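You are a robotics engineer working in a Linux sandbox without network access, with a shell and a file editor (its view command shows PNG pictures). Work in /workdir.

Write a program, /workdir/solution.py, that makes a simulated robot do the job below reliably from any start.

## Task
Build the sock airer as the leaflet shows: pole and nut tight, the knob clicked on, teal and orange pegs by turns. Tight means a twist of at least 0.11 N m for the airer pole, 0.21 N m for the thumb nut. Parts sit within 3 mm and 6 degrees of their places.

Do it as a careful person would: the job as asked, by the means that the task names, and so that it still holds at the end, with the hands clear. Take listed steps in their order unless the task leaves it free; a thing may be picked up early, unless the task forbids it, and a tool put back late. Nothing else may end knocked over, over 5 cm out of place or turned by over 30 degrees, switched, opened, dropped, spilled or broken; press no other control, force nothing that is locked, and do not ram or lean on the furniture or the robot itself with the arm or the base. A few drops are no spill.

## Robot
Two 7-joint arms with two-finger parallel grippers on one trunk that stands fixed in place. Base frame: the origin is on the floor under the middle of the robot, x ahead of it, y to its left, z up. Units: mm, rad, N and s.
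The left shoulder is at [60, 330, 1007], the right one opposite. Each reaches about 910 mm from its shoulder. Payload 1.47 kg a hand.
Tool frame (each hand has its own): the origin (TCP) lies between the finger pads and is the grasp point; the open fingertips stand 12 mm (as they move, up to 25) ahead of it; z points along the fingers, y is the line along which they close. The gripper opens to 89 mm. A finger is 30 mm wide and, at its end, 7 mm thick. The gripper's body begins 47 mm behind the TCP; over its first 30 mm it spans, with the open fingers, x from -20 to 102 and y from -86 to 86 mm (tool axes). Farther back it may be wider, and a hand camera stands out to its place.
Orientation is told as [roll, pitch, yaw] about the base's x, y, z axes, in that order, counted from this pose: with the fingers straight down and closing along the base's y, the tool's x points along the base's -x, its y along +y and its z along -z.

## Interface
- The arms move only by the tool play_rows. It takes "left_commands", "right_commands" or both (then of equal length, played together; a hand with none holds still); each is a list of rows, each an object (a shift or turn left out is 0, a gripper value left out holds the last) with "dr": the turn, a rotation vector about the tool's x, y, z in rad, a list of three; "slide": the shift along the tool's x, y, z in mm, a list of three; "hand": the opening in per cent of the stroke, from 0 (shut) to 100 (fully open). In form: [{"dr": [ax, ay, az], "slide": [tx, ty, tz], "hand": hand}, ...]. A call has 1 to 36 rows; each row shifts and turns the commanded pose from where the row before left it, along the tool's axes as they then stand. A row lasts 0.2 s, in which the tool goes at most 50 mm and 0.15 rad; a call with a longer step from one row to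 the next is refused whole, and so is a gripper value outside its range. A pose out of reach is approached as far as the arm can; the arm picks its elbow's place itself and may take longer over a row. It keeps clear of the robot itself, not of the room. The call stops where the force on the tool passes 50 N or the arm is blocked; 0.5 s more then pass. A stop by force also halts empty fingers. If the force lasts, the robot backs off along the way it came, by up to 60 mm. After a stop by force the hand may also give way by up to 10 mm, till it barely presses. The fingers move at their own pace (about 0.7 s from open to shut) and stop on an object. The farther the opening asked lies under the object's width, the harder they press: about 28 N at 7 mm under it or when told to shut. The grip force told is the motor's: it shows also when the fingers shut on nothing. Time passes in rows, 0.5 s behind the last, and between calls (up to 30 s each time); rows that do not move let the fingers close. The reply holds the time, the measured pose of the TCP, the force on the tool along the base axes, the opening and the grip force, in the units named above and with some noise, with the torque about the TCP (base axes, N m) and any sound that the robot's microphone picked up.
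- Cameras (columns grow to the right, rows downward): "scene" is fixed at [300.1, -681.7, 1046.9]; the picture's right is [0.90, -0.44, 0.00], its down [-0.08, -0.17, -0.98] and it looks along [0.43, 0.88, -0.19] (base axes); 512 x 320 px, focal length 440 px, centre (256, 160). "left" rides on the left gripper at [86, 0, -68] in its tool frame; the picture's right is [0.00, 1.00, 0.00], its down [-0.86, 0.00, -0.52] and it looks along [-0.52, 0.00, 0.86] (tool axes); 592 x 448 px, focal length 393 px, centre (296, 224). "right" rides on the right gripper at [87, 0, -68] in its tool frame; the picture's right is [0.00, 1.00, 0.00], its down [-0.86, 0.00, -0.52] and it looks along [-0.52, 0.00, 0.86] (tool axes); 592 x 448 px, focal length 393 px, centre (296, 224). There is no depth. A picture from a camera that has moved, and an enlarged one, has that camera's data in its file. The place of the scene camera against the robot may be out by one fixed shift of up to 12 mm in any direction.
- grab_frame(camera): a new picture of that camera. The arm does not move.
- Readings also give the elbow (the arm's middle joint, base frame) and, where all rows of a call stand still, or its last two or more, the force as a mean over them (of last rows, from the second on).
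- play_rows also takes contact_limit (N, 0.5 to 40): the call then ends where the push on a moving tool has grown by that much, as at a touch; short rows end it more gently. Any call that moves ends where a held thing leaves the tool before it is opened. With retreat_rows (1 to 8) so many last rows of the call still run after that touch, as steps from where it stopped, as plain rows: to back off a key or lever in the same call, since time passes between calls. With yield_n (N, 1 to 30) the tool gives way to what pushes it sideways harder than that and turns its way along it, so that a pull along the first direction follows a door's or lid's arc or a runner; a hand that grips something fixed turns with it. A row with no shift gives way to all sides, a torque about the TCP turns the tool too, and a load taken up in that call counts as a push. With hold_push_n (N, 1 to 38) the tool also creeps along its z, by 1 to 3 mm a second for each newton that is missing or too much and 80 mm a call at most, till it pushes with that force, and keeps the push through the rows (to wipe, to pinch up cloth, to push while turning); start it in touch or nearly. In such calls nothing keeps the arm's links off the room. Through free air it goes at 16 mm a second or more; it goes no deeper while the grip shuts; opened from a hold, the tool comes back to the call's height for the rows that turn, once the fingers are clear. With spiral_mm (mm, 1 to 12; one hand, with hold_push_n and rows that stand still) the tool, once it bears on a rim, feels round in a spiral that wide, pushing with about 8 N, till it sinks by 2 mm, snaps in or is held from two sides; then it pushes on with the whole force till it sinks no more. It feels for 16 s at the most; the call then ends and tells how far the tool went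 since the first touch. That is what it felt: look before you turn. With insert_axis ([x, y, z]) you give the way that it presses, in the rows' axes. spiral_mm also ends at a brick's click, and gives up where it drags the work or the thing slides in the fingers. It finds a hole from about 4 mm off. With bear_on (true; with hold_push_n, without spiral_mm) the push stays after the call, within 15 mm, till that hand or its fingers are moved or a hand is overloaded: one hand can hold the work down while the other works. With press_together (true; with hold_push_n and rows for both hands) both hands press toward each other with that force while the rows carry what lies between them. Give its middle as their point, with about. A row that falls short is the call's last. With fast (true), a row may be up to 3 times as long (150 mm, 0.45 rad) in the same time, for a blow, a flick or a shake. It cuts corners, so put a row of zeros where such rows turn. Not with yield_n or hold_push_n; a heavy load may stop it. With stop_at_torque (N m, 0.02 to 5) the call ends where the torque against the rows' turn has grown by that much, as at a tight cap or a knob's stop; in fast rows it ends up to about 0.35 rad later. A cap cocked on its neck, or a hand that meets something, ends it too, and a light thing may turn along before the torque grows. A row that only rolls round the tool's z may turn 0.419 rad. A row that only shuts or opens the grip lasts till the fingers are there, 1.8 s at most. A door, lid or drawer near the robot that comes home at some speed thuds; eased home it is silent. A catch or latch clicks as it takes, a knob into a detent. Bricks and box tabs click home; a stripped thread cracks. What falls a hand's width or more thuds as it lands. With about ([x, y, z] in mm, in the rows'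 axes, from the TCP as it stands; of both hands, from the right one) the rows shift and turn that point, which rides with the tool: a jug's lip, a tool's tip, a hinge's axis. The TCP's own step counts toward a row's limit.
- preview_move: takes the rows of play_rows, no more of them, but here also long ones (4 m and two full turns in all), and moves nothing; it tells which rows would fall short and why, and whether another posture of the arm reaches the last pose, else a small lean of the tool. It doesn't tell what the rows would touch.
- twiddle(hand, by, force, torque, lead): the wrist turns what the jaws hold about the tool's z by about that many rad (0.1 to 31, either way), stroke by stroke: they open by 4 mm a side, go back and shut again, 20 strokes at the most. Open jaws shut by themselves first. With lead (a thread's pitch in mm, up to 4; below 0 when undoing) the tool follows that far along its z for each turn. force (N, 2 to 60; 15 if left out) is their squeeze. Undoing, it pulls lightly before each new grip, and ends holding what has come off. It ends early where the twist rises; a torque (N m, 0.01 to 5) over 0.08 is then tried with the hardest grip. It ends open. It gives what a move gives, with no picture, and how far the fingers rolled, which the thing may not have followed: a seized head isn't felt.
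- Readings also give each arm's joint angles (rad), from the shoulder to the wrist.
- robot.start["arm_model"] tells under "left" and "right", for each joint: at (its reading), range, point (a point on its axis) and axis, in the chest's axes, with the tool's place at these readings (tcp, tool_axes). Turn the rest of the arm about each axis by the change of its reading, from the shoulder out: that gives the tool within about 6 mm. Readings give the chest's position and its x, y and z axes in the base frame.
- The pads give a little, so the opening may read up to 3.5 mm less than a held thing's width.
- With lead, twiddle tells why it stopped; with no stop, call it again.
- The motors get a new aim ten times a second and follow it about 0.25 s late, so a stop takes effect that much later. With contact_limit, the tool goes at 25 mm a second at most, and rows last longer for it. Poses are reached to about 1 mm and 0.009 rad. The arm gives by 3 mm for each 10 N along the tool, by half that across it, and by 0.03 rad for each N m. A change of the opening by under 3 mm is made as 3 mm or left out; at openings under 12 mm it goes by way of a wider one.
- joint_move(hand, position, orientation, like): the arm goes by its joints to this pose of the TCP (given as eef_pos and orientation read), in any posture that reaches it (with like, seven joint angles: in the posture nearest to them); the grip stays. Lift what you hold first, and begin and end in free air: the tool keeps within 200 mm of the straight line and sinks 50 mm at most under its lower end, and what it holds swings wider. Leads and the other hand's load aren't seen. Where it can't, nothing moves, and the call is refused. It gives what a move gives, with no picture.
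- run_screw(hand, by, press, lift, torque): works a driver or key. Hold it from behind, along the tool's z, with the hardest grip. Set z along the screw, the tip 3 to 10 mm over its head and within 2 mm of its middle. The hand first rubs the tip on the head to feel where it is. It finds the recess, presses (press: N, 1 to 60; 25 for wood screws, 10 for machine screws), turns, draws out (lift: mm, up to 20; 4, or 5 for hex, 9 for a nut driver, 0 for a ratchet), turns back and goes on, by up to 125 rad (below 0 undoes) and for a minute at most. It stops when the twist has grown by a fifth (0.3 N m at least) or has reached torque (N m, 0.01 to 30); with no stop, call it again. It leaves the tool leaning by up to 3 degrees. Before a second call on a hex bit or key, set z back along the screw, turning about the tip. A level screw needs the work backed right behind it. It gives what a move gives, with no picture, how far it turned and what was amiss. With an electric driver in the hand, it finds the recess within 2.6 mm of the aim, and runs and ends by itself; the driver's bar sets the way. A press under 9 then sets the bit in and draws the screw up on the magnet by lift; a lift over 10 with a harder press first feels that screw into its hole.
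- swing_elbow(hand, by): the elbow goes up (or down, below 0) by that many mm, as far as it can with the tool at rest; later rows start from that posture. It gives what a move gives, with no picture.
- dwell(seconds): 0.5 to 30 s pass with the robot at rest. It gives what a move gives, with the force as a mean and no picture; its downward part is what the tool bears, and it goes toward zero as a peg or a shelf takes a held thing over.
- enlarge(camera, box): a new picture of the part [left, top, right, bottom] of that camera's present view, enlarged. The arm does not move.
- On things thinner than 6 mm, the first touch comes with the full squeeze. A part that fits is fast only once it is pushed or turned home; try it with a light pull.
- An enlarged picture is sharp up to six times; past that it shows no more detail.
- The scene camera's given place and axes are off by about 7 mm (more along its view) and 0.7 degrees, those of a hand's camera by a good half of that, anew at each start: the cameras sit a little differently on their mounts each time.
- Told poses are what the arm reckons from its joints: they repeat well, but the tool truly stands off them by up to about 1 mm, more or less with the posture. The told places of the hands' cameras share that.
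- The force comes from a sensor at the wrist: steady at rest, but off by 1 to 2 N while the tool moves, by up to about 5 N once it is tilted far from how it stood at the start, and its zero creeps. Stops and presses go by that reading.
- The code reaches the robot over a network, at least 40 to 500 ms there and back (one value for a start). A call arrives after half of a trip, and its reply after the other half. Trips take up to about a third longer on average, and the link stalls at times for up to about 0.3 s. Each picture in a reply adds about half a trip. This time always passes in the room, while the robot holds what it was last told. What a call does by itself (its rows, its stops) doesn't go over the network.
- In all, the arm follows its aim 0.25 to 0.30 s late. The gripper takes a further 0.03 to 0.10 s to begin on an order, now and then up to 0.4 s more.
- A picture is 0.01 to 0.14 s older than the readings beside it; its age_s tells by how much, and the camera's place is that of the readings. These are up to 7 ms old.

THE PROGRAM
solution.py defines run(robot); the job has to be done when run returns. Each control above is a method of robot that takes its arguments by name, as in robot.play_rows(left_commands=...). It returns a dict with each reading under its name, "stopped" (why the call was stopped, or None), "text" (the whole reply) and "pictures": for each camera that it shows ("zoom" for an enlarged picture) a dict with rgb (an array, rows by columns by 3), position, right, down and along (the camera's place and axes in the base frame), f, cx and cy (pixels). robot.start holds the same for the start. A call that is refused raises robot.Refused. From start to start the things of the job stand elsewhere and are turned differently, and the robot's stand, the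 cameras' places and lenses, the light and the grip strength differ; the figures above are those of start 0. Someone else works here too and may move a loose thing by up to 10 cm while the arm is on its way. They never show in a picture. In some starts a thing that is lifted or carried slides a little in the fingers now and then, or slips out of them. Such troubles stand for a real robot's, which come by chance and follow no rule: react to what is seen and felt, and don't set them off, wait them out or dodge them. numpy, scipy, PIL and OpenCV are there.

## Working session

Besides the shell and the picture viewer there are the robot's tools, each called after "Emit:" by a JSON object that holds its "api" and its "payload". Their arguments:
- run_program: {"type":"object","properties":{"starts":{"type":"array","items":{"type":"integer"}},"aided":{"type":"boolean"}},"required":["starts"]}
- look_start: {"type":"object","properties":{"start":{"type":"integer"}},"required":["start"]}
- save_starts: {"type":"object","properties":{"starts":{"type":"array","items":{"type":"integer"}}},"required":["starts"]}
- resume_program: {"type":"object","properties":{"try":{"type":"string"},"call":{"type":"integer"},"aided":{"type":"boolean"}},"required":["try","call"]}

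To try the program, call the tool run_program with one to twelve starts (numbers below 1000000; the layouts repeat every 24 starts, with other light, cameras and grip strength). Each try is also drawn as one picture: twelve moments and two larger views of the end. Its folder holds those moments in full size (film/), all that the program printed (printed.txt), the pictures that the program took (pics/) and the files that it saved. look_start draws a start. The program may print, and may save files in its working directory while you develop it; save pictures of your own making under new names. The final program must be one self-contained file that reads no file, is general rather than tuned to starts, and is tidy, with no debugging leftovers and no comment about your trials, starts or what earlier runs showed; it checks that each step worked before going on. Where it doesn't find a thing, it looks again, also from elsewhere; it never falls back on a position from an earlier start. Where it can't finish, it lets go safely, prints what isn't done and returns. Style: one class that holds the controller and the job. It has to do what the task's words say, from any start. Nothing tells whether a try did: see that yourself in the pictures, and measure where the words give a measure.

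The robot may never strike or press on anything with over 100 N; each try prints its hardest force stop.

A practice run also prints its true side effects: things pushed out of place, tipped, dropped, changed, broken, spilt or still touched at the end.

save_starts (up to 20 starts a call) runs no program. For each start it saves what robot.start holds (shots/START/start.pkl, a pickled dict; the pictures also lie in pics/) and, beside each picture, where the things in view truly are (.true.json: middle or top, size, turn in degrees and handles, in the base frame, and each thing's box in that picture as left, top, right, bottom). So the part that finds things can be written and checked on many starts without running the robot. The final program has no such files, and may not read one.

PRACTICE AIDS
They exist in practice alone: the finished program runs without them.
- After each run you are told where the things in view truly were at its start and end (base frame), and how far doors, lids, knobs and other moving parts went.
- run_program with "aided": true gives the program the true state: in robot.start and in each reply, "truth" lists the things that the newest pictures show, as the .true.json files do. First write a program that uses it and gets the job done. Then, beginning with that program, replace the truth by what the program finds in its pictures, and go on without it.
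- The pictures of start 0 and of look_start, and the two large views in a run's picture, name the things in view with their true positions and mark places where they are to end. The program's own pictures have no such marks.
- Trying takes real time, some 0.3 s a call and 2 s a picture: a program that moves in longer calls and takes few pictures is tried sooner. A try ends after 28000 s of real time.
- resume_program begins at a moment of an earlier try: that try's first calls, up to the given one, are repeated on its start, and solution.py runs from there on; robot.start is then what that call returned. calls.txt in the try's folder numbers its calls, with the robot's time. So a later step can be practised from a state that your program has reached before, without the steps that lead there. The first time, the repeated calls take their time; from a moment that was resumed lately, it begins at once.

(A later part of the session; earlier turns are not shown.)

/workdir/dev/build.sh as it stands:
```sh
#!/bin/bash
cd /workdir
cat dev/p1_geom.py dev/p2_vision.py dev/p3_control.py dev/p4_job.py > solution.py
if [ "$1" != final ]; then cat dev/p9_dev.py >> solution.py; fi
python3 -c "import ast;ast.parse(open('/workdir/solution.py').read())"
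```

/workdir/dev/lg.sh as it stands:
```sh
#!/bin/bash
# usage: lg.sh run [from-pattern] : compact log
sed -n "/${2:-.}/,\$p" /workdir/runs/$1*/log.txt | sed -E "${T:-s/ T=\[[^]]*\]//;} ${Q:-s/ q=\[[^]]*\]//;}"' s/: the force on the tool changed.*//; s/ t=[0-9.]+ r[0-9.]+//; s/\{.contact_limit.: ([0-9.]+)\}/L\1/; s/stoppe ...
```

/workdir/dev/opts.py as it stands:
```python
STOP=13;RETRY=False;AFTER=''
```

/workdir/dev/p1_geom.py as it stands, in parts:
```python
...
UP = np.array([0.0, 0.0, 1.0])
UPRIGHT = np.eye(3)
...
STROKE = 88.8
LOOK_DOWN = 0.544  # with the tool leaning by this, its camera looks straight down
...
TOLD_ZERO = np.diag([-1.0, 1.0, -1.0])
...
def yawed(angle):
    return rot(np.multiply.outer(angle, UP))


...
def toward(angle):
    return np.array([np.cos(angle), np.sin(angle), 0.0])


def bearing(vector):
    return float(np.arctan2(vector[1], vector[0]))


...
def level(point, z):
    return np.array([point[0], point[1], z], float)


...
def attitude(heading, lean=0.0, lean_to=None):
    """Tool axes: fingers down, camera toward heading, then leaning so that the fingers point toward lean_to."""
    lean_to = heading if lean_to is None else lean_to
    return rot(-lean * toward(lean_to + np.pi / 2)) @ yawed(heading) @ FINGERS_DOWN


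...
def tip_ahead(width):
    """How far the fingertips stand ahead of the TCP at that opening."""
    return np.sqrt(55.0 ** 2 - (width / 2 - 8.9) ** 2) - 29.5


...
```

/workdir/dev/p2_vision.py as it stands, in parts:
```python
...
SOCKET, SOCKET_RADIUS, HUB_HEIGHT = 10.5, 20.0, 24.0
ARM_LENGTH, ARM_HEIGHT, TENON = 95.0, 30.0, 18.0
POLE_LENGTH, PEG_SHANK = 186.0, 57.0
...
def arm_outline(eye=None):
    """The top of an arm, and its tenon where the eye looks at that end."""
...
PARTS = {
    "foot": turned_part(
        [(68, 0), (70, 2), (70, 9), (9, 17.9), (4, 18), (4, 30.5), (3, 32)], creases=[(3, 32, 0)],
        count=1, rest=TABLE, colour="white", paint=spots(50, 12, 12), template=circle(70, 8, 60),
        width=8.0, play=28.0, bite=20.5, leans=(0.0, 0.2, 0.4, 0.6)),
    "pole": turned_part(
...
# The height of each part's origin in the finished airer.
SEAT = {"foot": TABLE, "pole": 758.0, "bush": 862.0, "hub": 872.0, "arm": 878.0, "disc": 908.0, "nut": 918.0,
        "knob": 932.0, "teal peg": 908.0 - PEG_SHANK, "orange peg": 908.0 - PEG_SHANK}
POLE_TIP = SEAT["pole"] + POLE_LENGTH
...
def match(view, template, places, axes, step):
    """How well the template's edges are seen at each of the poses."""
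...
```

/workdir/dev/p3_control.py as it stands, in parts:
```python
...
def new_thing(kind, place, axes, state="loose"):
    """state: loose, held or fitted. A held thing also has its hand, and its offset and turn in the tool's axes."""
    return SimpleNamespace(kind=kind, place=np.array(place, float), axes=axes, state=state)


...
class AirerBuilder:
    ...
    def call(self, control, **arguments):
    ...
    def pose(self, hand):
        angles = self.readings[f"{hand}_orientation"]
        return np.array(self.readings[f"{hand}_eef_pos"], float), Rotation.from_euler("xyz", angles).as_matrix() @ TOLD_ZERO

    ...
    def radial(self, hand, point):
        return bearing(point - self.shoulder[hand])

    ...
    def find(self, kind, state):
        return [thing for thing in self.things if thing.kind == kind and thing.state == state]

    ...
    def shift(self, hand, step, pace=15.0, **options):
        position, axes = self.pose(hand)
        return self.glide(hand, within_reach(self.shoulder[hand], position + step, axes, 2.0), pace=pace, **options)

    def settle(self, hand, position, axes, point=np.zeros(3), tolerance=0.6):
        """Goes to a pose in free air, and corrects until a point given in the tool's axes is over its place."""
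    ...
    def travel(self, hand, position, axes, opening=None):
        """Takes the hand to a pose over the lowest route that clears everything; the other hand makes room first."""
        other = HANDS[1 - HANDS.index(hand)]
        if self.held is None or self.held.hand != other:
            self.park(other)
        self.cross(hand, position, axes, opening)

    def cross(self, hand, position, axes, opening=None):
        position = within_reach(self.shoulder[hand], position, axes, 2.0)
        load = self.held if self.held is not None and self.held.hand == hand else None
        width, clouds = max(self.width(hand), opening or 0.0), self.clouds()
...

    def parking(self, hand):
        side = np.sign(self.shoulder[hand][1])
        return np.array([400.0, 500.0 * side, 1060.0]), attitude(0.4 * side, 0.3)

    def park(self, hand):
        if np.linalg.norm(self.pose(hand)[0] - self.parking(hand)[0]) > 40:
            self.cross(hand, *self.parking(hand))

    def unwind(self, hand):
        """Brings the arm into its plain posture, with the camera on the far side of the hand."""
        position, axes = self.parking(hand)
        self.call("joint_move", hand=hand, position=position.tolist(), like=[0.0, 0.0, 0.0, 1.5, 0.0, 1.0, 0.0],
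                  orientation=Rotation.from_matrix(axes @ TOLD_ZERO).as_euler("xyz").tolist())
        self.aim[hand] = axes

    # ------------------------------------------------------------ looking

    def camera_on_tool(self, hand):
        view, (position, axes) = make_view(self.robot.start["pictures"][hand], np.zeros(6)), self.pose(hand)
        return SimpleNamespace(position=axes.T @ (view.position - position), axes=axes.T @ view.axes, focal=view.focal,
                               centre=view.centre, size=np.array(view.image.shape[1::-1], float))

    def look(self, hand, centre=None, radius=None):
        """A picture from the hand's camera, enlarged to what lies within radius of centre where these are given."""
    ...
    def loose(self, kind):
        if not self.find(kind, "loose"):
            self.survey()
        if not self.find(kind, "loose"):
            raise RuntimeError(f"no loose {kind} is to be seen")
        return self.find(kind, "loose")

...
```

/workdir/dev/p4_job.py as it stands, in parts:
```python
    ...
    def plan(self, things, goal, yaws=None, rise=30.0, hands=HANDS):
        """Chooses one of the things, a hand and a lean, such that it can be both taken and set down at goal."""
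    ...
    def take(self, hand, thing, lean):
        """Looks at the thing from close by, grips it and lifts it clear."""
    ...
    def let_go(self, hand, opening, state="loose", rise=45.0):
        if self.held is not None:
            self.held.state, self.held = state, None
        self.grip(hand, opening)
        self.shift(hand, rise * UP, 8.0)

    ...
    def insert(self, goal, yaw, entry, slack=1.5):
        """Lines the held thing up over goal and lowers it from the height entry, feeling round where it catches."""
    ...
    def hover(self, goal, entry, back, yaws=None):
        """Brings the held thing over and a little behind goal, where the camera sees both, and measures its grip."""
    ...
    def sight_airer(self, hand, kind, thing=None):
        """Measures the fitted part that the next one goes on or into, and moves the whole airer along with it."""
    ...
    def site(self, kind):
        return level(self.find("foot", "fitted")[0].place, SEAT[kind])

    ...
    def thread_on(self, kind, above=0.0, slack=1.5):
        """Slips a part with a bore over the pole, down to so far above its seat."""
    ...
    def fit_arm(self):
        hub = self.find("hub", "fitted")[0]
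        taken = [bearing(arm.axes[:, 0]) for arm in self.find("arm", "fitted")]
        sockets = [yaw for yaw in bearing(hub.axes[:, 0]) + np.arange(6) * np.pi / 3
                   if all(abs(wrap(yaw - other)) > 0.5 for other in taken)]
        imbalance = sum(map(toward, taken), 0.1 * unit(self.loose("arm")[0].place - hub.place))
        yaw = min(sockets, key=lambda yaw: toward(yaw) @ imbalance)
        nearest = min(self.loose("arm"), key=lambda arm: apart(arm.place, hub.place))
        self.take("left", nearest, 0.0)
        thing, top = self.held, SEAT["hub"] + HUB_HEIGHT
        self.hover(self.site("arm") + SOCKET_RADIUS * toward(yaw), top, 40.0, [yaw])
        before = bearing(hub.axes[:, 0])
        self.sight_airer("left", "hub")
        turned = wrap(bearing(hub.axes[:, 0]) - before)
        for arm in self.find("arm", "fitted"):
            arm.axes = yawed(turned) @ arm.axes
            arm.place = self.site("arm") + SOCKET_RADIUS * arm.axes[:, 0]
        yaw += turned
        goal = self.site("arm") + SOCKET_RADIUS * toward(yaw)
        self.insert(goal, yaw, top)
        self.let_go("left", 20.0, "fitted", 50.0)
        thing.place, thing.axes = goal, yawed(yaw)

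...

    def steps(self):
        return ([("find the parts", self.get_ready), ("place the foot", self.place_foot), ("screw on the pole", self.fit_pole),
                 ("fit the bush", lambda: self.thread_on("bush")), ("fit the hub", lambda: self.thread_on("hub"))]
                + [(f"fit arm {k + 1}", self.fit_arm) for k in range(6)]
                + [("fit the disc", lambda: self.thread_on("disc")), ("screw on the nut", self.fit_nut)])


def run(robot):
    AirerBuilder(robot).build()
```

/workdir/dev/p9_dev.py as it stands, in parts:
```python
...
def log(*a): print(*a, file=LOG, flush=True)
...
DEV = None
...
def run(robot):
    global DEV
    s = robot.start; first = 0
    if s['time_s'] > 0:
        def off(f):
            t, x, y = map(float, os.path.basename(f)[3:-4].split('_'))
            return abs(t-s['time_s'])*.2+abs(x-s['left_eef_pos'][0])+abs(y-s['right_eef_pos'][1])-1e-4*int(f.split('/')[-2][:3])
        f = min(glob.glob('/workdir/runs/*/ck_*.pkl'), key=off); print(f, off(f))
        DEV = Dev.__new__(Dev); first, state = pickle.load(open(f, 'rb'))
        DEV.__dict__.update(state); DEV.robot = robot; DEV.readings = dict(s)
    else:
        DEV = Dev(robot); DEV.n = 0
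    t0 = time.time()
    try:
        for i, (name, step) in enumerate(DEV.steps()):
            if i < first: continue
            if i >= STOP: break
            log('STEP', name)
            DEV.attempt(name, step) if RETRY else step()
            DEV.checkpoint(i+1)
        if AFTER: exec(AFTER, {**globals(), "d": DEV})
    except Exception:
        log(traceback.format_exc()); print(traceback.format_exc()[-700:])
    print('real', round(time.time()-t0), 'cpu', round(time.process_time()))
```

View /tmp/m.png

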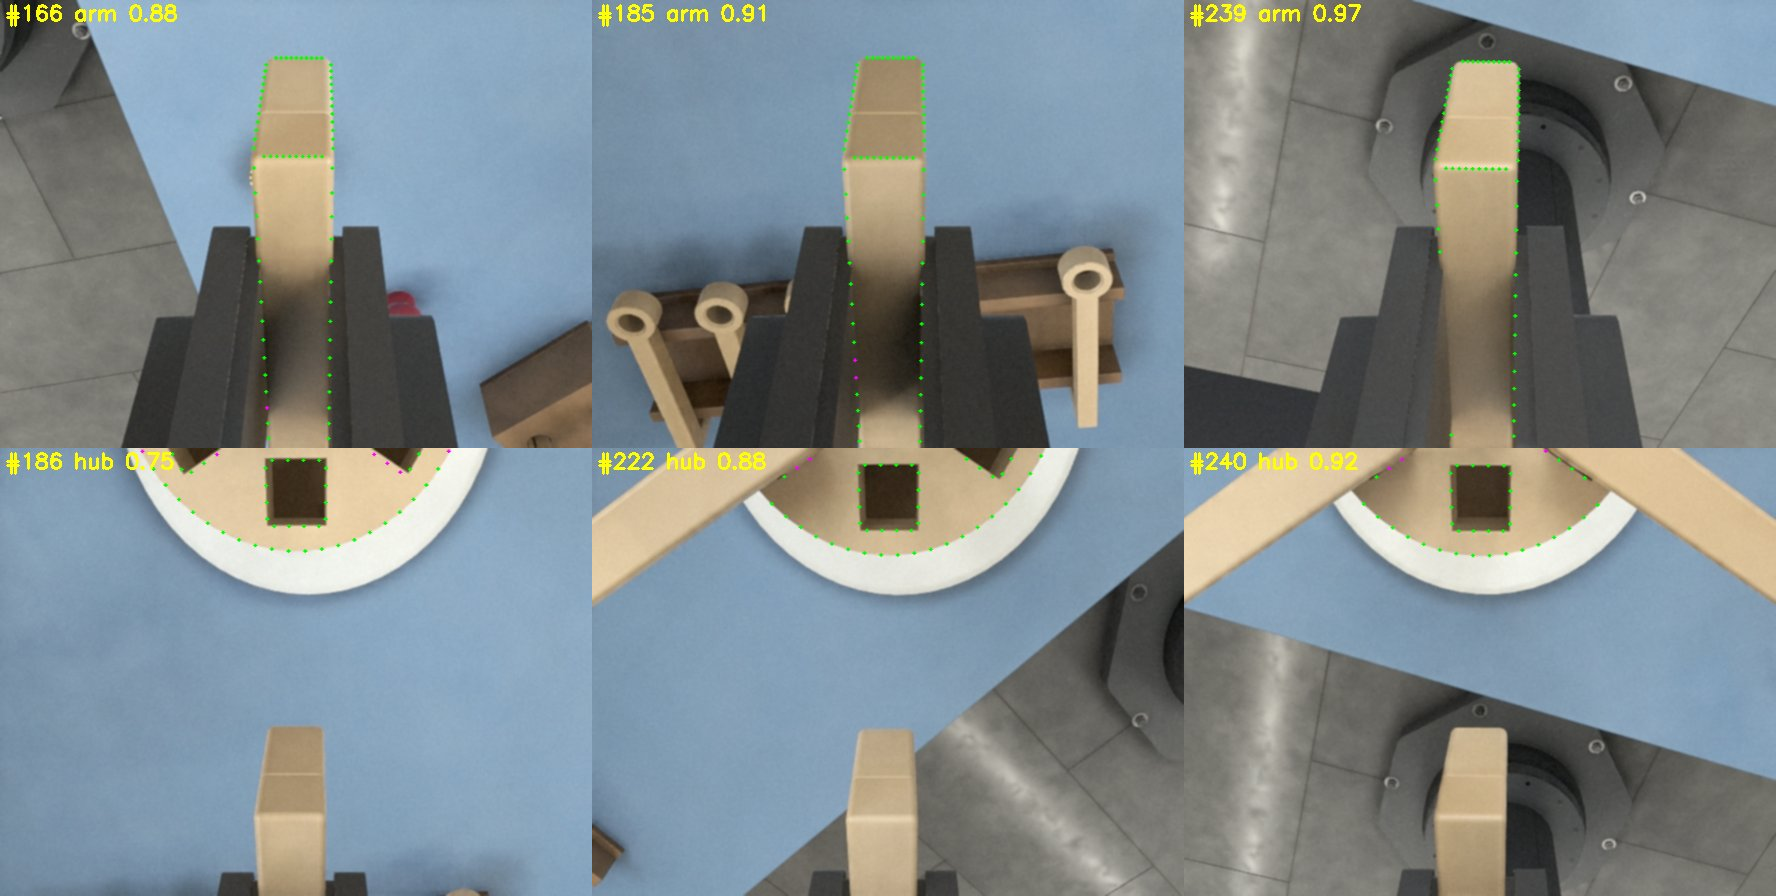

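```bash
cd /workdir && python3 - <<'EOF'
p='dev/p2_vision.py'; s=open(p).read()
s=s.replace('''"bush": 862.0, "hub": 872.0, "arm": 878.0, "disc": 908.0, "nut": 918.0,
        "knob": 932.0, "teal peg": 908.0 - PEG_SHANK, "orange peg": 908.0 - PEG_SHANK}''','''"bush": 863.0, "hub": 873.0, "arm": 879.0, "disc": 909.0, "nut": 919.0,
        "knob": 933.0, "teal peg": 909.0 - PEG_SHANK, "orange peg": 909.0 - PEG_SHANK}''')
open(p,'w').write(s)
p='dev/p4_job.py'; s=open(p).read()
s=s.replace("top, 40.0, [yaw])","top, 27.0, [yaw])").replace("        self.insert(goal, yaw, top)\n","        self.insert(goal, yaw, top, 3.0)\n")
open(p,'w').write(s)
p='dev/p9_dev.py'; s=open(p).read()
s=s.replace("        DEV.__dict__.update(state); DEV.robot = robot; DEV.readings = dict(s)\n","        DEV.__dict__.update(state); DEV.robot = robot; DEV.readings = dict(s)\n        for t in DEV.things:\n            if t.state == 'fitted' and abs(t.place[2]-SEAT[t.kind]) < 1.5: t.place = level(t.place, SEAT[t.kind])\n")
open(p,'w').write(s)
EOF
dev/build.sh
```

```text
(no output)
```

Emit:
{"api": "resume_program", "payload": {"try": "022_start4", "call": 229}}

```text
start 4: the program ran to its end; ended at 726 s after 53 calls; force stops 0; side effects: airer disc is still touched; picture: runs/023_start4/film.png
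truly, at the start (base frame, mm): airer foot middle [714.0, 235.0, 756.0], turned -98.0 degrees; bearing bush middle [824.0, -127.0, 753.0], turned -96.0 degrees; airer hub middle [660.0, 46.0, 752.0], turned -112.0 degrees; airer arm middle [574.0, 493.0, 762.0], turned -95.0 degrees; dolly peg middle [644.0, -147.0, 781.0], turned -58.0 degrees; airer arm middle [616.0, 489.0, 762.0], turned -95.0 degrees; dolly peg middle [665.0, -181.0, 781.0], turned -58.0 degrees; airer arm middle [657.0, 485.0, 762.0], turned -95.0 degrees; dolly peg middle [686.0, -215.0, 781.0], turned -58.0 degrees; airer arm middle [699.0, 481.0, 762.0], turned -95.0 degrees; dolly peg middle [678.0, -126.0, 781.0], turned -58.0 degrees; airer arm middle [741.0, 478.0, 762.0], turned -95.0 degrees; dolly peg middle [699.0, -160.0, 781.0], turned -58.0 degrees; airer arm middle [783.0, 474.0, 762.0], turned -95.0 degrees; dolly peg middle [720.0, -194.0, 781.0], turned -58.0 degrees; clamp disc middle [831.0, -62.0, 753.0], turned -96.0 degrees
truly, at the end (base frame, mm): airer foot middle [600.0, 210.0, 756.0], turned -102.0 degrees; bearing bush middle [600.0, 210.0, 868.0], turned -101.0 degrees; airer hub middle [600.0, 210.0, 885.0], turned -103.0 degrees; airer arm middle [652.0, 162.0, 892.0], turned -43.0 degrees; airer arm middle [585.0, 141.0, 892.0], turned -103.0 degrees; airer arm middle [616.0, 279.0, 892.0], turned 77.0 degrees; airer arm middle [549.0, 258.0, 892.0], turned 137.0 degrees; airer arm middle [533.0, 189.0, 892.0], turned -163.0 degrees; airer arm middle [668.0, 231.0, 892.0], turned 17.0 degrees; clamp disc middle [585.0, 168.0, 960.0], turned -96.0 degrees; airer pole middle [600.0, 210.0, 851.0], turned -62.0 degrees; thumb nut middle [549.0, 30.0, 747.0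], turned -112.0 degrees; top knob middle [585.0, -67.0, 755.0], turned -101.0 degrees; arm rest middle [680.0, 499.0, 752.0], turned -95.0 degrees; peg block middle [682.0, -171.0, 758.0], turned -58.0 degrees; leaflet middle [982.0, 268.0, 873.0], turned -106.0 degrees
/workdir/runs/022_start4/ck_612.8_566.8_-499.2.pkl 0.09779999999990906
CHECK step 10 call 246 t=648.5
CHECK step 11 call 264 t=687.9
, ("screw on the nut", self.fit_nut)])
                                ~~~~~~~~~~~~~~^^^^^^^^
  File "solution.py", line 1123, in thread_on
    self.insert(level(self.sight_airer(hand, "pole").place, goal[2]), yaw, POLE_TIP, slack)
    ~~~~~~~~~~~^^^^^^^^^^^^^^^^^^^^^^^^^^^^^^^^^^^^^^^^^^^^^^^^^^^^^^^^^^^^^^^^^^^^^^^^^^^^
  File "solution.py", line 963, in insert
    self.settle(hand, *self.carrying_pose(level(goal, entry + 3), yaw), thing.offset)
    ~~~~~~~~~~~^^^^^^^^^^^^^^^^^^^^^^^^^^^^^^^^^^^^^^^^^^^^^^^^^^^^^^^^^^^^^^^^^^^^^^
  File "solution.py", line 647, in settle
    raise RuntimeError(f"the {hand} hand doesn't reach its place")
RuntimeError: the right hand doesn't reach its place

real 103 cpu 2
```

```bash
cd /workdir && Q=";" dev/lg.sh 023 | grep -E "STEP|FIT|L6|Error|twidd|TAKE|stop" | cut -c1-230
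```

```text
STEP fit arm 5
 TAKE left arm [744. 528. 747.] 0.0
 FIT #231 arm sup=0.89 at [745.64 527.92 747. ] d=[ 1.64 -0.08 0. ] turn=[ 0. 0. -14.02] z=[0. 0.]
 FIT #239 arm sup=0.88 at [555.4 197.56 916.82] d=[0.5 1.19 0.08] turn=[ 37.61 -23.15 0.1 ] z=[-24.01 -34.73]
 FIT #240 hub sup=0.88 at [600.51 210.1 873. ] d=[0.04 0.11 0. ] turn=[0. 0. 2.45] z=[0. 0.]
#243 play_16 l p=[557.4, 197.0, 925.0] F=[-1.5, -0.8, 3.1] w=10.0 q=[0.5 0.2 -0.3 1.9 0.1 1.0 0.5] held=[582.01 204.18 879.03] L6.0 
STEP fit arm 6
 TAKE left arm [786. 524. 747.] 0.0
 FIT #248 arm sup=0.72 at [787.32 524.18 747. ] d=[1.32 0.18 0. ] turn=[ 0. 0. -13.59] z=[0. 0.]
 FIT #257 arm sup=0.92 at [645.41 225.14 916.51] d=[ 0.54 0.35 -1.18] turn=[ 2.15 14.2 -0.01] z=[16.11 -1.56]
 FIT #258 hub sup=0.94 at [600.49 209.36 873. ] d=[-0.01 -0.74 0. ] turn=[0. 0. 0.83] z=[0. 0.]
#261 play_16 l p=[643.4, 223.0, 924.3] F=[0.0, -0.3, -0.1] w=10.0 q=[0.1 0.4 0.1 1.6 -0.0 1.1 -2.6] held=[619.6 215.63 877.51] L6.0 
STEP fit the disc
 TAKE right disc [832. -62. 748.] 0.75
 FIT #268 disc sup=0.98 at [831.32 -62.28 748. ] d=[-0.68 -0.28 0. ] turn=[0. 0. 0.] z=[0. 0.]
 FIT #276 disc sup=0.89 at [583.62 169.03 953.29] d=[ 0.42 0.09 -0.74] turn=[-5.3 17.52 0.77] z=[11.39 1.63]
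 FIT #277 pole sup=0.99 at [600.38 210.5 758. ] d=[-0.11 1.14 0. ] turn=[0. 0. 0.] z=[-1.13 -3.1 ]
 raise RuntimeError(f"the {hand} hand doesn't reach its place")
RuntimeError: the right hand doesn't reach its place
```

```bash
cd /workdir && Q=";" W=330 dev/lg.sh 023 "STEP fit the disc" | grep -v "^ *File\|~~\|self\."; grep -n "" runs/023*/log.txt | sed -n '/#279/p' | cut -c1-600
```

```text
STEP fit the disc
 TAKE right disc [832. -62. 748.] 0.75
#265 play_34 l p=[441.1, 454.3, 1059.9] F=[-0.1, 0.0, 0.5] w=20.0 q=[-0.2 -0.4 -0.1 2.3 0.1 1.1 -0.5] 
#266 play_8 l p=[401.2, 500.3, 1060.1] F=[0.8, -0.2, 0.7] w=20.0 q=[-0.4 -0.6 -0.0 2.4 0.0 1.0 -0.1] 
#267 play_28 r p=[829.7, -64.9, 853.0] F=[-0.3, -0.2, -0.1] w=88.8 q=[3.0 -1.2 -2.4 1.1 -1.3 0.5 0.7] 
 FIT #268 disc sup=0.98 at [831.32 -62.28 748. ] d=[-0.68 -0.28 0. ] turn=[0. 0. 0.] z=[0. 0.]
#269 play_1 r p=[829.7, -65.0, 853.1] F=[-0.4, -0.2, -0.1] w=65.6 q=[3.0 -1.2 -2.4 1.1 -1.3 0.5 0.7] 
#270 play_5 r p=[827.7, -63.8, 793.1] F=[-0.3, -0.2, 0.0] w=65.6 q=[3.0 -1.3 -2.4 1.1 -1.4 0.4 0.8] 
#271 play_6 r p=[828.1, -63.5, 777.9] F=[-0.3, -0.4, 0.3] w=65.6 q=[3.0 -1.3 -2.4 1.1 -1.4 0.4 0.8] L5.0 
#272 play_1 r p=[828.1, -63.7, 778.1] F=[-0.2, -0.2, 0.0] w=51.6 q=[3.0 -1.3 -2.4 1.1 -1.4 0.4 0.8] 
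#273 play_5 r p=[827.6, -63.6, 805.4] F=[-0.4, 0.0, -0.8] w=51.6 q=[3.0 -1.3 -2.4 1.1 -1.4 0.4 0.8] held=[830.83 -62.18 775.3 ] 
#274 play_28 r p=[580.0, 167.3, 984.3] F=[-0.6, 0.0, -0.8] w=51.6 q=[3.1 -1.2 -1.5 1.6 -1.9 1.3 1.3] held=[583.41 168.84 954.23] right hand out of reach, approached as far as the arm can: row 25 (row 25: joint 1 at its end (1 is at the shoulder); short by 25.0 mm and 0.0 rad)
 FIT #276 disc sup=0.89 at [583.62 169.03 953.29] d=[ 0.42 0.09 -0.74] turn=[-5.3 17.52 0.77] z=[11.39 1.63]
 FIT #277 pole sup=0.99 at [600.38 210.5 758. ] d=[-0.11 1.14 0. ] turn=[0. 0. 0.] z=[-1.13 -3.1 ]
#278 play_3 r p=[581.4, 166.5, 985.0] F=[-0.6, 0.0, -0.5] w=51.6 q=[3.1 -1.2 -1.5 1.6 -1.9 1.3 1.3] held=[585.22 168.13 954.19] right hand out of reach, approached as far as the arm can: row 1 (row 1: joint 1 at its end (1 is at the shoulder); short by 15.0 mm and 0.0 rad)
#279 play_5 r p=[581.2, 166.6, 984.9] F=[-0.5, -0.1, -0.4] w=51.6 q=[3.1 -1.2 -1.5 1.6 -1.9 1.3 1.3] held=[585.02 168.23 954.09] right hand out of reach, approached as far as the arm can: row 1 (row 1: joint 1 at its end (1 is at the shoulder); short by 15.0 mm and 0.0 rad)
#280 play_6 r p=[581.3, 166.6, 984.9] F=[-0.4, 0.0, -0.5] w=51.6 q=[3.1 -1.2 -1.5 1.6 -1.9 1.3 1.3] held=[585.12 168.23 954.09] right hand out of reach, approached as far as the arm can: row 1 (row 1: joint 1 at its end (1 is at the shoulder); short by 11.0 mm and 0.0 rad)
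#281 play_6 r p=[581.2, 166.6, 984.9] F=[-0.5, -0.1, -0.7] w=51.6 q=[3.1 -1.2 -1.5 1.6 -1.9 1.3 1.3] held=[585.02 168.23 954.09] right hand out of reach, approached as far as the arm can: row 1 (row 1: joint 1 at its end (1 is at the shoulder); short by 11.0 mm and 0.0 rad)
#282 play_6 r p=[581.3, 166.6, 984.9] F=[-0.5, 0.0, -0.4] w=51.6 q=[3.1 -1.2 -1.5 1.6 -1.9 1.3 1.3] held=[585.12 168.23 954.09] right hand out of reach, approached as far as the arm can: row 1 (row 1: joint 1 at its end (1 is at the shoulder); short by 11.0 mm and 0.0 rad)
Traceback (most recent call last):
RuntimeError: the right hand doesn't reach its place

53:#279 t=723.5 r0.9 play_5 r p=[581.2, 166.6, 984.9] F=[-0.5, -0.1, -0.4] T=[0.02, -0.03, -0.02] w=51.6 q=[3.1 -1.2 -1.5 1.6 -1.9 1.3 1.3] held=[585.02 168.23 954.09]  right hand out of reach, approached as far as the arm can: row 1 (row 1: joint 1 at its end (1 is at the shoulder); short by 15.0 mm and 0.0 rad)
```

```bash
cd /workdir && python3 - <<'EOF'
p='dev/p3_control.py'; s=open(p).read()
a=s.index('    def parking(self'); b=s.index('    # ------------------------------------------------------------ looking')
s=s[:a]+'''    def parking(self, hand):
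        side = np.sign(self.shoulder[hand][1])
        return np.array([540.0, 30 + 530 * side, 1080.0]), attitude(0.4 * side, 0.1)

    def wound(self, hand):
        """How far the upper arm or the forearm has rolled out of the plain posture."""
        angles = self.readings[f"{hand}_joint angles"]
        return max(abs(angles[2]), abs(angles[4]) / 1.5)

    def park(self, hand):
        if np.linalg.norm(self.pose(hand)[0] - self.parking(hand)[0]) > 40:
            self.cross(hand, *self.parking(hand))
            if self.wound(hand) > 0.6:
                self.unwind(hand)

    def unwind(self, hand):
        """Parks the arm in its plain posture, with the camera on the far side of the hand."""
        position, axes = self.parking(hand)
        self.call("joint_move", hand=hand, position=position.tolist(), like=[0.0, 0.0, 0.0, 1.5, 0.0, 1.0, 0.0],
                  orientation=Rotation.from_matrix(axes @ TOLD_ZERO).as_euler("xyz").tolist())
        self.aim[hand] = axes

'''+s[b:]
s=s.replace('''            self.park(other)
        self.cross(''','''            self.park(other)
        if self.held is None and self.wound(hand) > 1.3:
            self.park(hand)
        self.cross(''')
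open(p,'w').write(s)

p='dev/p4_job.py'; s=open(p).read()
a=s.index('    def steps(self'); b=s.index('def run(robot)')
s=s[:a]+'''    def sight_arms(self):
        """Finds how the wheel of arms is turned, from above. Tells how well each socket's arm is seen."""
        hand, centre = "left", self.site("arm")
        axes = attitude(self.radial(hand, centre), LOOK_DOWN)
        self.travel(hand, level(centre, 1190) - axes @ self.camera[hand].position, axes, STROKE)
        view = self.look(hand)
        yaws = np.arange(720) * np.pi / 360
        template = arm_outline()[arm_outline()[:, 0] > 12]
        places = centre + SOCKET_RADIUS * np.c_[np.cos(yaws), np.sin(yaws), 0 * yaws]
        scores = match(view, template, places, yawed(yaws), 2.5).reshape(6, -1)
        turned = yaws[scores.sum(0).argmax()]
        hub = self.find("hub", "fitted")[0]
        hub.axes = yawed(turned)
        self.things = [thing for thing in self.things if thing.kind != "arm" or thing.state != "fitted"]
        for yaw, score in zip(turned + np.arange(6) * np.pi / 3, scores[:, scores.sum(0).argmax()]):
            if score > 0.3:
                self.things.append(new_thing("arm", centre + SOCKET_RADIUS * toward(yaw), yawed(yaw), "fitted"))
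        return scores[:, scores.sum(0).argmax()]

    def fit_knob(self):
        hand, goal = "left", self.site("knob")
        if not self.find("knob", "fitted"):
            self.take(*self.plan(self.loose("knob"), goal))
            thing, hand = self.held, self.held.hand
            yaw = self.hover(goal, POLE_TIP, 35.0)
            goal = level(self.sight_airer(hand, "nut").place, goal[2])
            self.insert(goal, yaw, POLE_TIP, 7.0)
            self.let_go(hand, thing.width + 10, "fitted", 40.0)
        top = self.site("knob") + (PARTS["knob"].height + tip_ahead(0.0)) * UP
        axes = attitude(self.radial("left", top))
        self.travel("left", top + 20 * UP, axes, 0.0)
        self.settle("left", top + 12 * UP, axes)
        self.shift("left", -27 * UP, 1.0, contact_limit=36.0)
        self.shift("left", 40 * UP)

    def fit_peg(self, number):
        kind = ("orange peg", "teal peg")[number % 2]
        arms = sorted(self.find("arm", "fitted"), key=lambda arm: (bearing(arm.axes[:, 0]) - 0.5) % (2 * np.pi))
        arm = arms[number]
        goal = level(arm.place + ARM_LENGTH * arm.axes[:, 0], SEAT[kind])
        top = goal[2] + PEG_SHANK
        self.take(*self.plan(self.loose(kind), goal, rise=PEG_SHANK + 10))
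        thing, hand = self.held, self.held.hand
        yaw = self.hover(goal, top, 45.0)
        self.sight_airer(hand, "arm", arm)
        goal = level(arm.place + ARM_LENGTH * arm.axes[:, 0], SEAT[kind])
        self.insert(goal, yaw, top, 2.5)
        self.let_go(hand, thing.width + 10, "fitted", 40.0)
        thing.place, thing.axes = goal, UPRIGHT

    def steps(self):
        return ([("find the parts", self.get_ready), ("place the foot", self.place_foot), ("screw on the pole", self.fit_pole),
                 ("fit the bush", lambda: self.thread_on("bush")), ("fit the hub", lambda: self.thread_on("hub"))]
                + [(f"fit arm {k + 1}", self.fit_arm) for k in range(6)]
                + [("fit the disc", lambda: self.thread_on("disc")), ("screw on the nut", self.fit_nut),
                   ("click on the knob", self.fit_knob), ("look at the arms", lambda: log(self.sight_arms()))]
                + [(f"fit peg {k + 1}", lambda k=k: self.fit_peg(k)) for k in range(6)])


'''+s[b:]
open(p,'w').write(s)
EOF
echo "STOP=16;RETRY=False;AFTER=''" > dev/opts.py; dev/build.sh
```

```text
(no output)
```

Emit:
{"api": "resume_program", "payload": {"try": "023_start4", "call": 264}}

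```text
start 4: the program ran to its end; ended at 726 s after 18 calls; force stops 0; side effects: airer disc is still touched; picture: runs/024_start4/film.png
truly, at the start (base frame, mm): airer foot middle [714.0, 235.0, 756.0], turned -98.0 degrees; bearing bush middle [824.0, -127.0, 753.0], turned -96.0 degrees; airer hub middle [660.0, 46.0, 752.0], turned -112.0 degrees; airer arm middle [574.0, 493.0, 762.0], turned -95.0 degrees; dolly peg middle [644.0, -147.0, 781.0], turned -58.0 degrees; airer arm middle [616.0, 489.0, 762.0], turned -95.0 degrees; dolly peg middle [665.0, -181.0, 781.0], turned -58.0 degrees; airer arm middle [657.0, 485.0, 762.0], turned -95.0 degrees; dolly peg middle [686.0, -215.0, 781.0], turned -58.0 degrees; airer arm middle [699.0, 481.0, 762.0], turned -95.0 degrees; dolly peg middle [678.0, -126.0, 781.0], turned -58.0 degrees; airer arm middle [741.0, 478.0, 762.0], turned -95.0 degrees; dolly peg middle [699.0, -160.0, 781.0], turned -58.0 degrees; airer arm middle [783.0, 474.0, 762.0], turned -95.0 degrees; dolly peg middle [720.0, -194.0, 781.0], turned -58.0 degrees; clamp disc middle [831.0, -62.0, 753.0], turned -96.0 degrees
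truly, at the end (base frame, mm): airer foot middle [600.0, 210.0, 756.0], turned -102.0 degrees; bearing bush middle [600.0, 210.0, 868.0], turned -101.0 degrees; airer hub middle [600.0, 210.0, 885.0], turned -103.0 degrees; airer arm middle [652.0, 162.0, 892.0], turned -43.0 degrees; airer arm middle [585.0, 141.0, 892.0], turned -103.0 degrees; airer arm middle [616.0, 279.0, 892.0], turned 77.0 degrees; airer arm middle [549.0, 258.0, 892.0], turned 137.0 degrees; airer arm middle [533.0, 189.0, 892.0], turned -163.0 degrees; airer arm middle [668.0, 231.0, 892.0], turned 17.0 degrees; clamp disc middle [589.0, 166.0, 959.0], turned -96.0 degrees; airer pole middle [600.0, 210.0, 851.0], turned -62.0 degrees; thumb nut middle [549.0, 30.0, 747.0], turned -112.0 degrees; top knob middle [585.0, -67.0, 755.0], turned -101.0 degrees; arm rest middle [680.0, 499.0, 752.0], turned -95.0 degrees; peg block middle [682.0, -171.0, 758.0], turned -58.0 degrees; leaflet middle [982.0, 268.0, 873.0], turned -106.0 degrees
/workdir/runs/023_start4/ck_687.9_643.3_-499.2.pkl 0.09769999999990905
), ("screw on the nut", self.fit_nut),
                                ~~~~~~~~~~~~~~^^^^^^^^
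  File "solution.py", line 1132, in thread_on
    self.insert(level(self.sight_airer(hand, "pole").place, goal[2]), yaw, POLE_TIP, slack)
    ~~~~~~~~~~~^^^^^^^^^^^^^^^^^^^^^^^^^^^^^^^^^^^^^^^^^^^^^^^^^^^^^^^^^^^^^^^^^^^^^^^^^^^^
  File "solution.py", line 972, in insert
    self.settle(hand, *self.carrying_pose(level(goal, entry + 3), yaw), thing.offset)
    ~~~~~~~~~~~^^^^^^^^^^^^^^^^^^^^^^^^^^^^^^^^^^^^^^^^^^^^^^^^^^^^^^^^^^^^^^^^^^^^^^
  File "solution.py", line 647, in settle
    raise RuntimeError(f"the {hand} hand doesn't reach its place")
RuntimeError: the right hand doesn't reach its place

real 32 cpu 1
```

```bash
cd /workdir && Q=";" W=260 dev/lg.sh 024 | grep -vE "play_[1-6] .*\] *$" | grep -v "^ *File\|~~\|self\."
```

```text
STEP fit the disc
 TAKE right disc [832. -62. 748.] 0.75
#265 play_34 l p=[556.2, 511.5, 1079.9] F=[-0.1, -0.6, -0.1] w=20.0 q=[-0.1 0.1 -0.3 1.6 0.1 1.4 -0.5] 
#266 play_7 l p=[540.6, 559.7, 1080.2] F=[0.4, -0.1, 0.2] w=20.0 q=[-0.1 0.1 -0.4 1.6 0.0 1.3 -0.1] 
#267 play_28 r p=[829.9, -64.9, 853.1] F=[-0.4, -0.4, -0.2] w=88.8 q=[3.0 -1.2 -2.3 1.1 -1.3 0.5 0.7] 
 FIT #268 disc sup=0.98 at [831.08 -61.99 748. ] d=[-0.92 0.01 0. ] turn=[0. 0. 0.] z=[0. 0.]
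#271 play_6 r p=[827.2, -63.4, 776.9] F=[-0.3, -0.3, -0.1] w=65.6 q=[3.0 -1.3 -2.4 1.1 -1.4 0.4 0.8] L5.0 
#274 play_27 r p=[584.9, 164.0, 982.6] F=[-0.5, -0.1, -0.7] w=51.6 q=[3.1 -1.2 -1.6 1.6 -1.9 1.3 1.3] held=[588.68 165.5 953.4 ] right hand out of reach, approached as far as the arm can: row 23 (row 23: joint 1 at its end (1 is at the shoulder); short by 5.0 
 FIT #276 disc sup=0.94 at [589.27 166.09 953.24] d=[ 0.39 0.18 -0.66] turn=[-0.53 5.99 1.34] z=[5.99 0.53]
 FIT #277 pole sup=1.00 at [600.51 210.61 758. ] d=[0.02 1.25 0. ] turn=[0. 0. 0.] z=[-1.13 -3.1 ]
#278 play_3 r p=[585.1, 164.4, 983.0] F=[-0.5, 0.0, -0.7] w=51.6 q=[3.1 -1.2 -1.6 1.6 -1.9 1.3 1.3] held=[589.27 166.09 953.14] right hand out of reach, approached as far as the arm can: row 1 (row 1: joint 1 at its end (1 is at the shoulder); short by 15.0 mm
#279 play_5 r p=[585.1, 164.3, 983.0] F=[-0.5, 0.0, -0.7] w=51.6 q=[3.1 -1.2 -1.6 1.6 -1.9 1.3 1.3] held=[589.27 165.99 953.14] right hand out of reach, approached as far as the arm can: row 1 (row 1: joint 1 at its end (1 is at the shoulder); short by 15.0 mm
#280 play_6 r p=[585.1, 164.4, 983.0] F=[-0.6, -0.1, -0.8] w=51.6 q=[3.1 -1.2 -1.6 1.6 -1.9 1.3 1.3] held=[589.27 166.09 953.14] right hand out of reach, approached as far as the arm can: row 1 (row 1: joint 1 at its end (1 is at the shoulder); short by 12.0 m
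#281 play_6 r p=[585.1, 164.3, 983.0] F=[-0.5, 0.0, -0.7] w=51.6 q=[3.1 -1.2 -1.6 1.6 -1.9 1.3 1.3] held=[589.27 165.99 953.14] right hand out of reach, approached as far as the arm can: row 1 (row 1: joint 1 at its end (1 is at the shoulder); short by 12.0 mm
#282 play_6 r p=[585.1, 164.3, 983.0] F=[-0.5, 0.0, -0.7] w=51.6 q=[3.1 -1.2 -1.6 1.6 -1.9 1.3 1.3] held=[589.27 165.99 953.14] right hand out of reach, approached as far as the arm can: row 1 (row 1: joint 1 at its end (1 is at the shoulder); short by 12.0 mm
Traceback (most recent call last):
RuntimeError: the right hand doesn't reach its place
```

```bash
cd /workdir && python3 - <<'EOF'
p='dev/p3_control.py'; s=open(p).read()
s=s.replace('''        if self.held is None and self.wound(hand) > 1.3:
            self.park(hand)
        self.cross(hand, position, axes, opening)
''','''        self.cross(hand, position, axes, opening)
        if self.wound(hand) > 1.3:
            self.park(hand)
            self.cross(hand, position, axes, opening)
''')
open(p,'w').write(s)
EOF
dev/build.sh
```

```text
(no output)
```

Emit:
{"api": "resume_program", "payload": {"try": "023_start4", "call": 264}}

```text
start 4: the program ran to its end; ended at 1075 s after 99 calls; force stops 0; side effects: none; picture: runs/025_start4/film.png
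truly, at the start (base frame, mm): airer foot middle [714.0, 235.0, 756.0], turned -98.0 degrees; bearing bush middle [824.0, -127.0, 753.0], turned -96.0 degrees; airer hub middle [660.0, 46.0, 752.0], turned -112.0 degrees; airer arm middle [574.0, 493.0, 762.0], turned -95.0 degrees; dolly peg middle [644.0, -147.0, 781.0], turned -58.0 degrees; airer arm middle [616.0, 489.0, 762.0], turned -95.0 degrees; dolly peg middle [665.0, -181.0, 781.0], turned -58.0 degrees; airer arm middle [657.0, 485.0, 762.0], turned -95.0 degrees; dolly peg middle [686.0, -215.0, 781.0], turned -58.0 degrees; airer arm middle [699.0, 481.0, 762.0], turned -95.0 degrees; dolly peg middle [678.0, -126.0, 781.0], turned -58.0 degrees; airer arm middle [741.0, 478.0, 762.0], turned -95.0 degrees; dolly peg middle [699.0, -160.0, 781.0], turned -58.0 degrees; airer arm middle [783.0, 474.0, 762.0], turned -95.0 degrees; dolly peg middle [720.0, -194.0, 781.0], turned -58.0 degrees; clamp disc middle [831.0, -62.0, 753.0], turned -96.0 degrees
truly, at the end (base frame, mm): airer foot middle [600.0, 210.0, 756.0], turned -102.0 degrees; bearing bush middle [600.0, 209.0, 868.0], turned -100.0 degrees; airer hub middle [600.0, 210.0, 885.0], turned -102.0 degrees; airer arm middle [653.0, 162.0, 894.0], turned -42.0 degrees; airer arm middle [586.0, 140.0, 894.0], turned -102.0 degrees; dolly peg middle [624.0, 323.0, 890.0], turned -11.0 degrees; airer arm middle [615.0, 278.0, 894.0], turned 78.0 degrees; airer arm middle [548.0, 257.0, 894.0], turned 138.0 degrees; airer arm middle [533.0, 187.0, 894.0], turned -162.0 degrees; airer arm middle [667.0, 232.0, 895.0], turned 18.0 degrees; clamp disc middle [600.0, 210.0, 914.0], turned -96.0 degrees; airer pole middle [600.0, 210.0, 851.0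], turned -60.0 degrees; thumb nut middle [600.0, 210.0, 926.0], turned -123.0 degrees; top knob middle [600.0, 210.0, 950.0], turned -77.0 degrees; arm rest middle [680.0, 499.0, 752.0], turned -95.0 degrees; leaflet middle [982.0, 268.0, 873.0], turned -106.0 degrees
/workdir/runs/023_start4/ck_687.9_643.3_-499.2.pkl 0.09769999999990905
CHECK step 12 call 288 t=752.5
CHECK step 13 call 317 t=978.5
CHECK step 14 call 338 t=1022.1
CHECK step 15 call 341 t=1026.9
CHECK step 16 call 363 t=1074.7
real 483 cpu 3
```

```bash
cd /workdir && Q=";" W=260 dev/lg.sh 025 | grep -vE "play_[1-6] .*\] *$" | grep -v "^ *File\|~~\|self\."
```

```text
STEP fit the disc
 TAKE right disc [832. -62. 748.] 0.75
#265 play_34 l p=[556.1, 511.0, 1079.9] F=[-0.1, -0.1, 0.1] w=20.0 q=[-0.1 0.1 -0.3 1.6 0.1 1.3 -0.5] 
#266 play_7 l p=[540.6, 559.9, 1079.9] F=[0.1, -0.3, 0.4] w=20.0 q=[-0.1 0.1 -0.4 1.6 0.1 1.3 -0.1] 
#267 play_28 r p=[830.0, -65.1, 852.6] F=[-0.4, -0.3, -0.2] w=88.8 q=[3.0 -1.2 -2.4 1.1 -1.3 0.5 0.7] 
#268 play_26 r p=[538.2, -499.2, 1080.1] F=[-0.2, -0.1, -0.2] w=88.8 q=[1.4 -0.3 -1.5 1.7 -0.3 1.4 0.3] 
#269 joint0 r p=[539.8, -500.4, 1079.7] F=[-0.3, 0.0, -0.4] w=88.8 q=[-0.0 0.0 -0.3 1.7 0.0 1.3 0.1] 
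#270 play_26 r p=[827.8, -62.8, 852.7] F=[-0.4, -0.3, -0.2] w=88.8 q=[0.3 1.0 0.0 1.3 -0.1 0.2 0.1] 
 FIT #271 disc sup=0.98 at [831.52 -62.15 748. ] d=[-0.48 -0.15 0. ] turn=[0. 0. 0.] z=[0. 0.]
#274 play_6 r p=[827.8, -63.7, 777.5] F=[-0.4, -0.1, 0.0] w=65.6 q=[0.3 1.1 0.0 1.2 -0.1 0.1 0.1] L5.0 
#277 play_28 r p=[553.5, 193.1, 984.0] F=[-0.5, -0.3, -0.8] w=51.6 q=[1.2 0.5 -0.4 1.6 -0.5 0.4 0.9] held=[557.32 194.65 954.2 ] 
 FIT #279 disc sup=0.87 at [557.19 194.54 953.17] d=[-0.13 -0.01 -1.03] turn=[-9.76 31.74 1.09] z=[31.73 9.78]
 FIT #280 pole sup=0.99 at [599.94 210.69 758. ] d=[-0.55 1.33 0. ] turn=[0. 0. 0.] z=[-1.13 -3.1 ]
#285 play_27 r p=[594.9, 208.5, 939.0] F=[-0.9, -0.4, 2.4] w=51.6 q=[1.1 0.7 -0.4 1.5 -0.4 0.3 0.9] held=[599.48 210.4 908.3 ] L6.0 
CHECK step 12 call 288
STEP screw on the nut
 TAKE right nut [550. 30. 740.] 0.6
#289 play_14 r p=[545.8, 27.7, 847.6] F=[-0.7, -0.2, -0.1] w=88.8 q=[0.9 0.4 -0.3 2.2 -0.3 -0.0 0.5] 
 FIT #290 nut sup=0.74 at [549.21 30.07 740. ] d=[-0.79 0.07 0. ] turn=[0. 0. 0.] z=[0. 0.]
#294 play_7 r p=[545.5, 29.0, 772.3] F=[-0.6, -0.1, 0.0] w=44.4 q=[0.9 0.6 -0.3 2.2 -0.3 -0.2 0.5] L5.0 
#297 play_19 r p=[572.3, 183.9, 986.7] F=[-0.7, -0.1, -0.6] w=29.2 q=[0.8 0.5 -0.0 1.6 0.0 0.5 -0.0] held=[575.54 186. 954.19] 
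 FIT #299 nut sup=0.61 at [574.27 186.36 952.17] d=[-1.23 0.32 -2.02] turn=[-3.78 2.47 -0.6 ] z=[5.76 4.72]
 FIT #300 pole sup=0.64 at [600.98 210.68 758. ] d=[ 1.04 -0.01 0. ] turn=[0. 0. 0.] z=[-1.13 -3.1 ]
#303 play_18 r p=[597.6, 207.6, 959.1] F=[-0.8, -0.3, -0.1] w=29.2 q=[0.8 0.6 -0.0 1.4 0.0 0.5 -0.0] held=[599.8 210.17 924.59] L6.0 stop 17
#306 play_28 r p=[540.6, -500.2, 1080.1] F=[-0.4, -0.2, -0.1] w=39.6 q=[0.2 0.0 -0.6 1.7 0.0 1.3 0.0] 
#307 play_17 l p=[568.9, 216.9, 994.7] F=[-0.5, -0.2, 0.4] w=60.0 q=[0.2 0.2 -0.0 1.8 0.0 1.2 -0.0] 
 FIT #309 nut sup=0.67 at [598.44 209.94 923. ] d=[-2.54 -0.75 0. ] turn=[0. 0. 0.] z=[0. 0.]
#311 play_8 l p=[598.7, 209.5, 951.2] F=[-0.4, 0.5, 0.3] w=60.0 q=[0.2 0.3 -0.0 1.7 0.0 1.1 -0.0] L5.0 
#312 twidd0 l p=[599.7, 209.2, 948.1] F=[-0.2, -0.2, 0.4] w=44.0 q=[-0.1 0.3 0.4 1.7 -0.2 1.1 -2.7] {'by': 25.0, 'torque': 0.27} fingers rolled: 18.5 strokes: 7
#313 twidd0 l p=[600.1, 209.1, 945.5] F=[-0.2, -0.5, 0.1] w=44.0 q=[-0.1 0.3 0.4 1.7 -0.2 1.1 -2.7] {'by': 25.0, 'torque': 0.27} fingers rolled: 15.708 strokes: 6
#314 twidd0 l p=[599.9, 209.2, 944.5] F=[-0.5, -0.5, -0.3] w=44.0 q=[0.2 0.3 0.0 1.7 -0.0 1.1 0.4] {'by': 25.0, 'torque': 0.25} fingers rolled: 3.578 strokes: 4 stopped: the twist at the wrist rose to the torque asked for
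#316 play_7 l p=[600.2, 209.7, 994.5] F=[-0.1, -0.2, -0.5] w=50.0 q=[0.2 0.3 0.0 1.6 -0.0 1.3 0.4] 
CHECK step 13 call 317
STEP click on the knob
 TAKE left knob [586. -68. 740.] 0.3
#318 play_20 l p=[584.7, -67.2, 850.6] F=[-0.5, -0.6, 0.2] w=88.8 q=[0.4 0.6 0.2 1.7 -0.2 0.6 0.1] 
 FIT #319 knob sup=0.97 at [585.52 -67.77 740. ] d=[-0.48 0.23 0. ] turn=[0. 0. 0.] z=[0. 0.]
#322 play_9 l p=[584.6, -67.1, 776.3] F=[-0.4, -0.4, 0.3] w=38.8 q=[0.5 0.7 0.2 1.7 -0.3 0.4 0.2] L5.0 
#325 play_24 l p=[562.1, 217.4, 989.2] F=[0.1, -0.7, 0.1] w=24.4 q=[0.1 -0.1 0.1 2.1 0.0 0.8 -0.0] held=[563.27 217. 953.1 ] 
 FIT #327 knob sup=0.83 at [563.36 216.97 952.88] d=[ 0.18 0.16 -0.22] turn=[ 3.53 11.19 0.28] z=[10.62 -1.45]
 FIT #328 nut sup=0.64 at [600.19 209.97 919. ] d=[1.75 0.03 0. ] turn=[0. 0. 0.] z=[0. 0.]
#331 play_12 l p=[598.8, 209.4, 972.0] F=[-0.2, 0.1, 1.3] w=24.4 q=[0.1 0.1 0.1 2.0 -0.0 0.7 0.0] held=[600.42 209. 935.69] L6.0 stop 12
#334 play_8 l p=[600.4, 210.2, 1008.0] F=[-0.3, -0.3, 0.1] w=0.0 q=[0.1 0.3 0.1 1.6 -0.0 1.3 0.0] 
#336 play_28 l p=[601.8, 209.4, 988.8] F=[-4.3, 1.2, 21.6] w=0.0 q=[0.1 0.3 0.1 1.7 -0.0 1.2 0.0] L36.0 heard: snap
CHECK step 14 call 338
STEP look at the arms
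#339 play_12 l p=[560.9, 218.2, 1088.0] F=[0.0, -0.2, 1.2] w=88.8 q=[0.1 -0.3 0.1 2.2 0.0 0.7 -0.0] 
[0.89 0.87 0.88 0.9 0.86 0.89]
CHECK step 15 call 341
STEP fit peg 1
 TAKE left orange peg [ 664. -180. 744.] 0.55
#342 play_22 l p=[660.2, -177.9, 907.6] F=[-0.4, -0.5, 0.3] w=88.8 q=[0.5 0.9 0.3 1.2 -0.2 0.6 -0.1] 
 FIT #343 orange peg sup=1.00 at [ 665.15 -181.42 744. ] d=[ 1.15 -1.42 0. ] turn=[0. 0. 0.] z=[0. 0.]
#346 play_8 l p=[663.0, -178.4, 833.8] F=[-0.4, -0.5, 1.1] w=27.6 q=[0.5 1.0 0.3 1.2 -0.2 0.4 -0.1] L5.0 
#348 play_8 l p=[662.7, -178.1, 879.1] F=[-0.3, -0.4, 0.9] w=17.6 q=[0.5 0.9 0.3 1.2 -0.2 0.5 -0.1] held=[ 664.75 -181.12 789. ] 
#349 play_34 l p=[576.4, 323.3, 1099.1] F=[0.4, -0.1, 1.7] w=17.6 q=[0.0 -0.3 -0.0 2.2 -0.0 0.7 0.0] held=[ 579.83 322.58 1008.99] 
#350 play_7 l p=[576.7, 323.7, 1009.7] F=[0.4, -0.4, 1.5] w=17.6 q=[0.0 -0.2 -0.0 2.4 -0.0 0.4 0.0] held=[580.58 323.2 919.61] 
 FIT #352 orange peg sup=0.92 at [580.33 322.85 920.51] d=[-0.25 -0.35 0.8 ] turn=[-6.08 6.92 -3.81] z=[3.93 6.12]
 FIT #353 arm sup=0.83 at [605.04 228.81 879. ] d=[ 0.86 -0.75 0. ] turn=[ 0. 0. -6.3] z=[0. 0.]
#359 play_32 l p=[620.3, 322.4, 954.1] F=[0.4, -0.4, 1.3] w=17.6 q=[0.0 0.0 -0.0 2.3 -0.0 0.3 0.0] held=[624.38 321.84 864.83] L6.0 
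#360 play_10 l p=[620.6, 322.6, 940.6] F=[0.5, -0.3, 3.7] w=17.6 q=[0.0 0.1 -0.0 2.3 -0.0 0.2 0.0] held=[624.68 322.04 851.33] L6.0 
CHECK step 16 call 363
```

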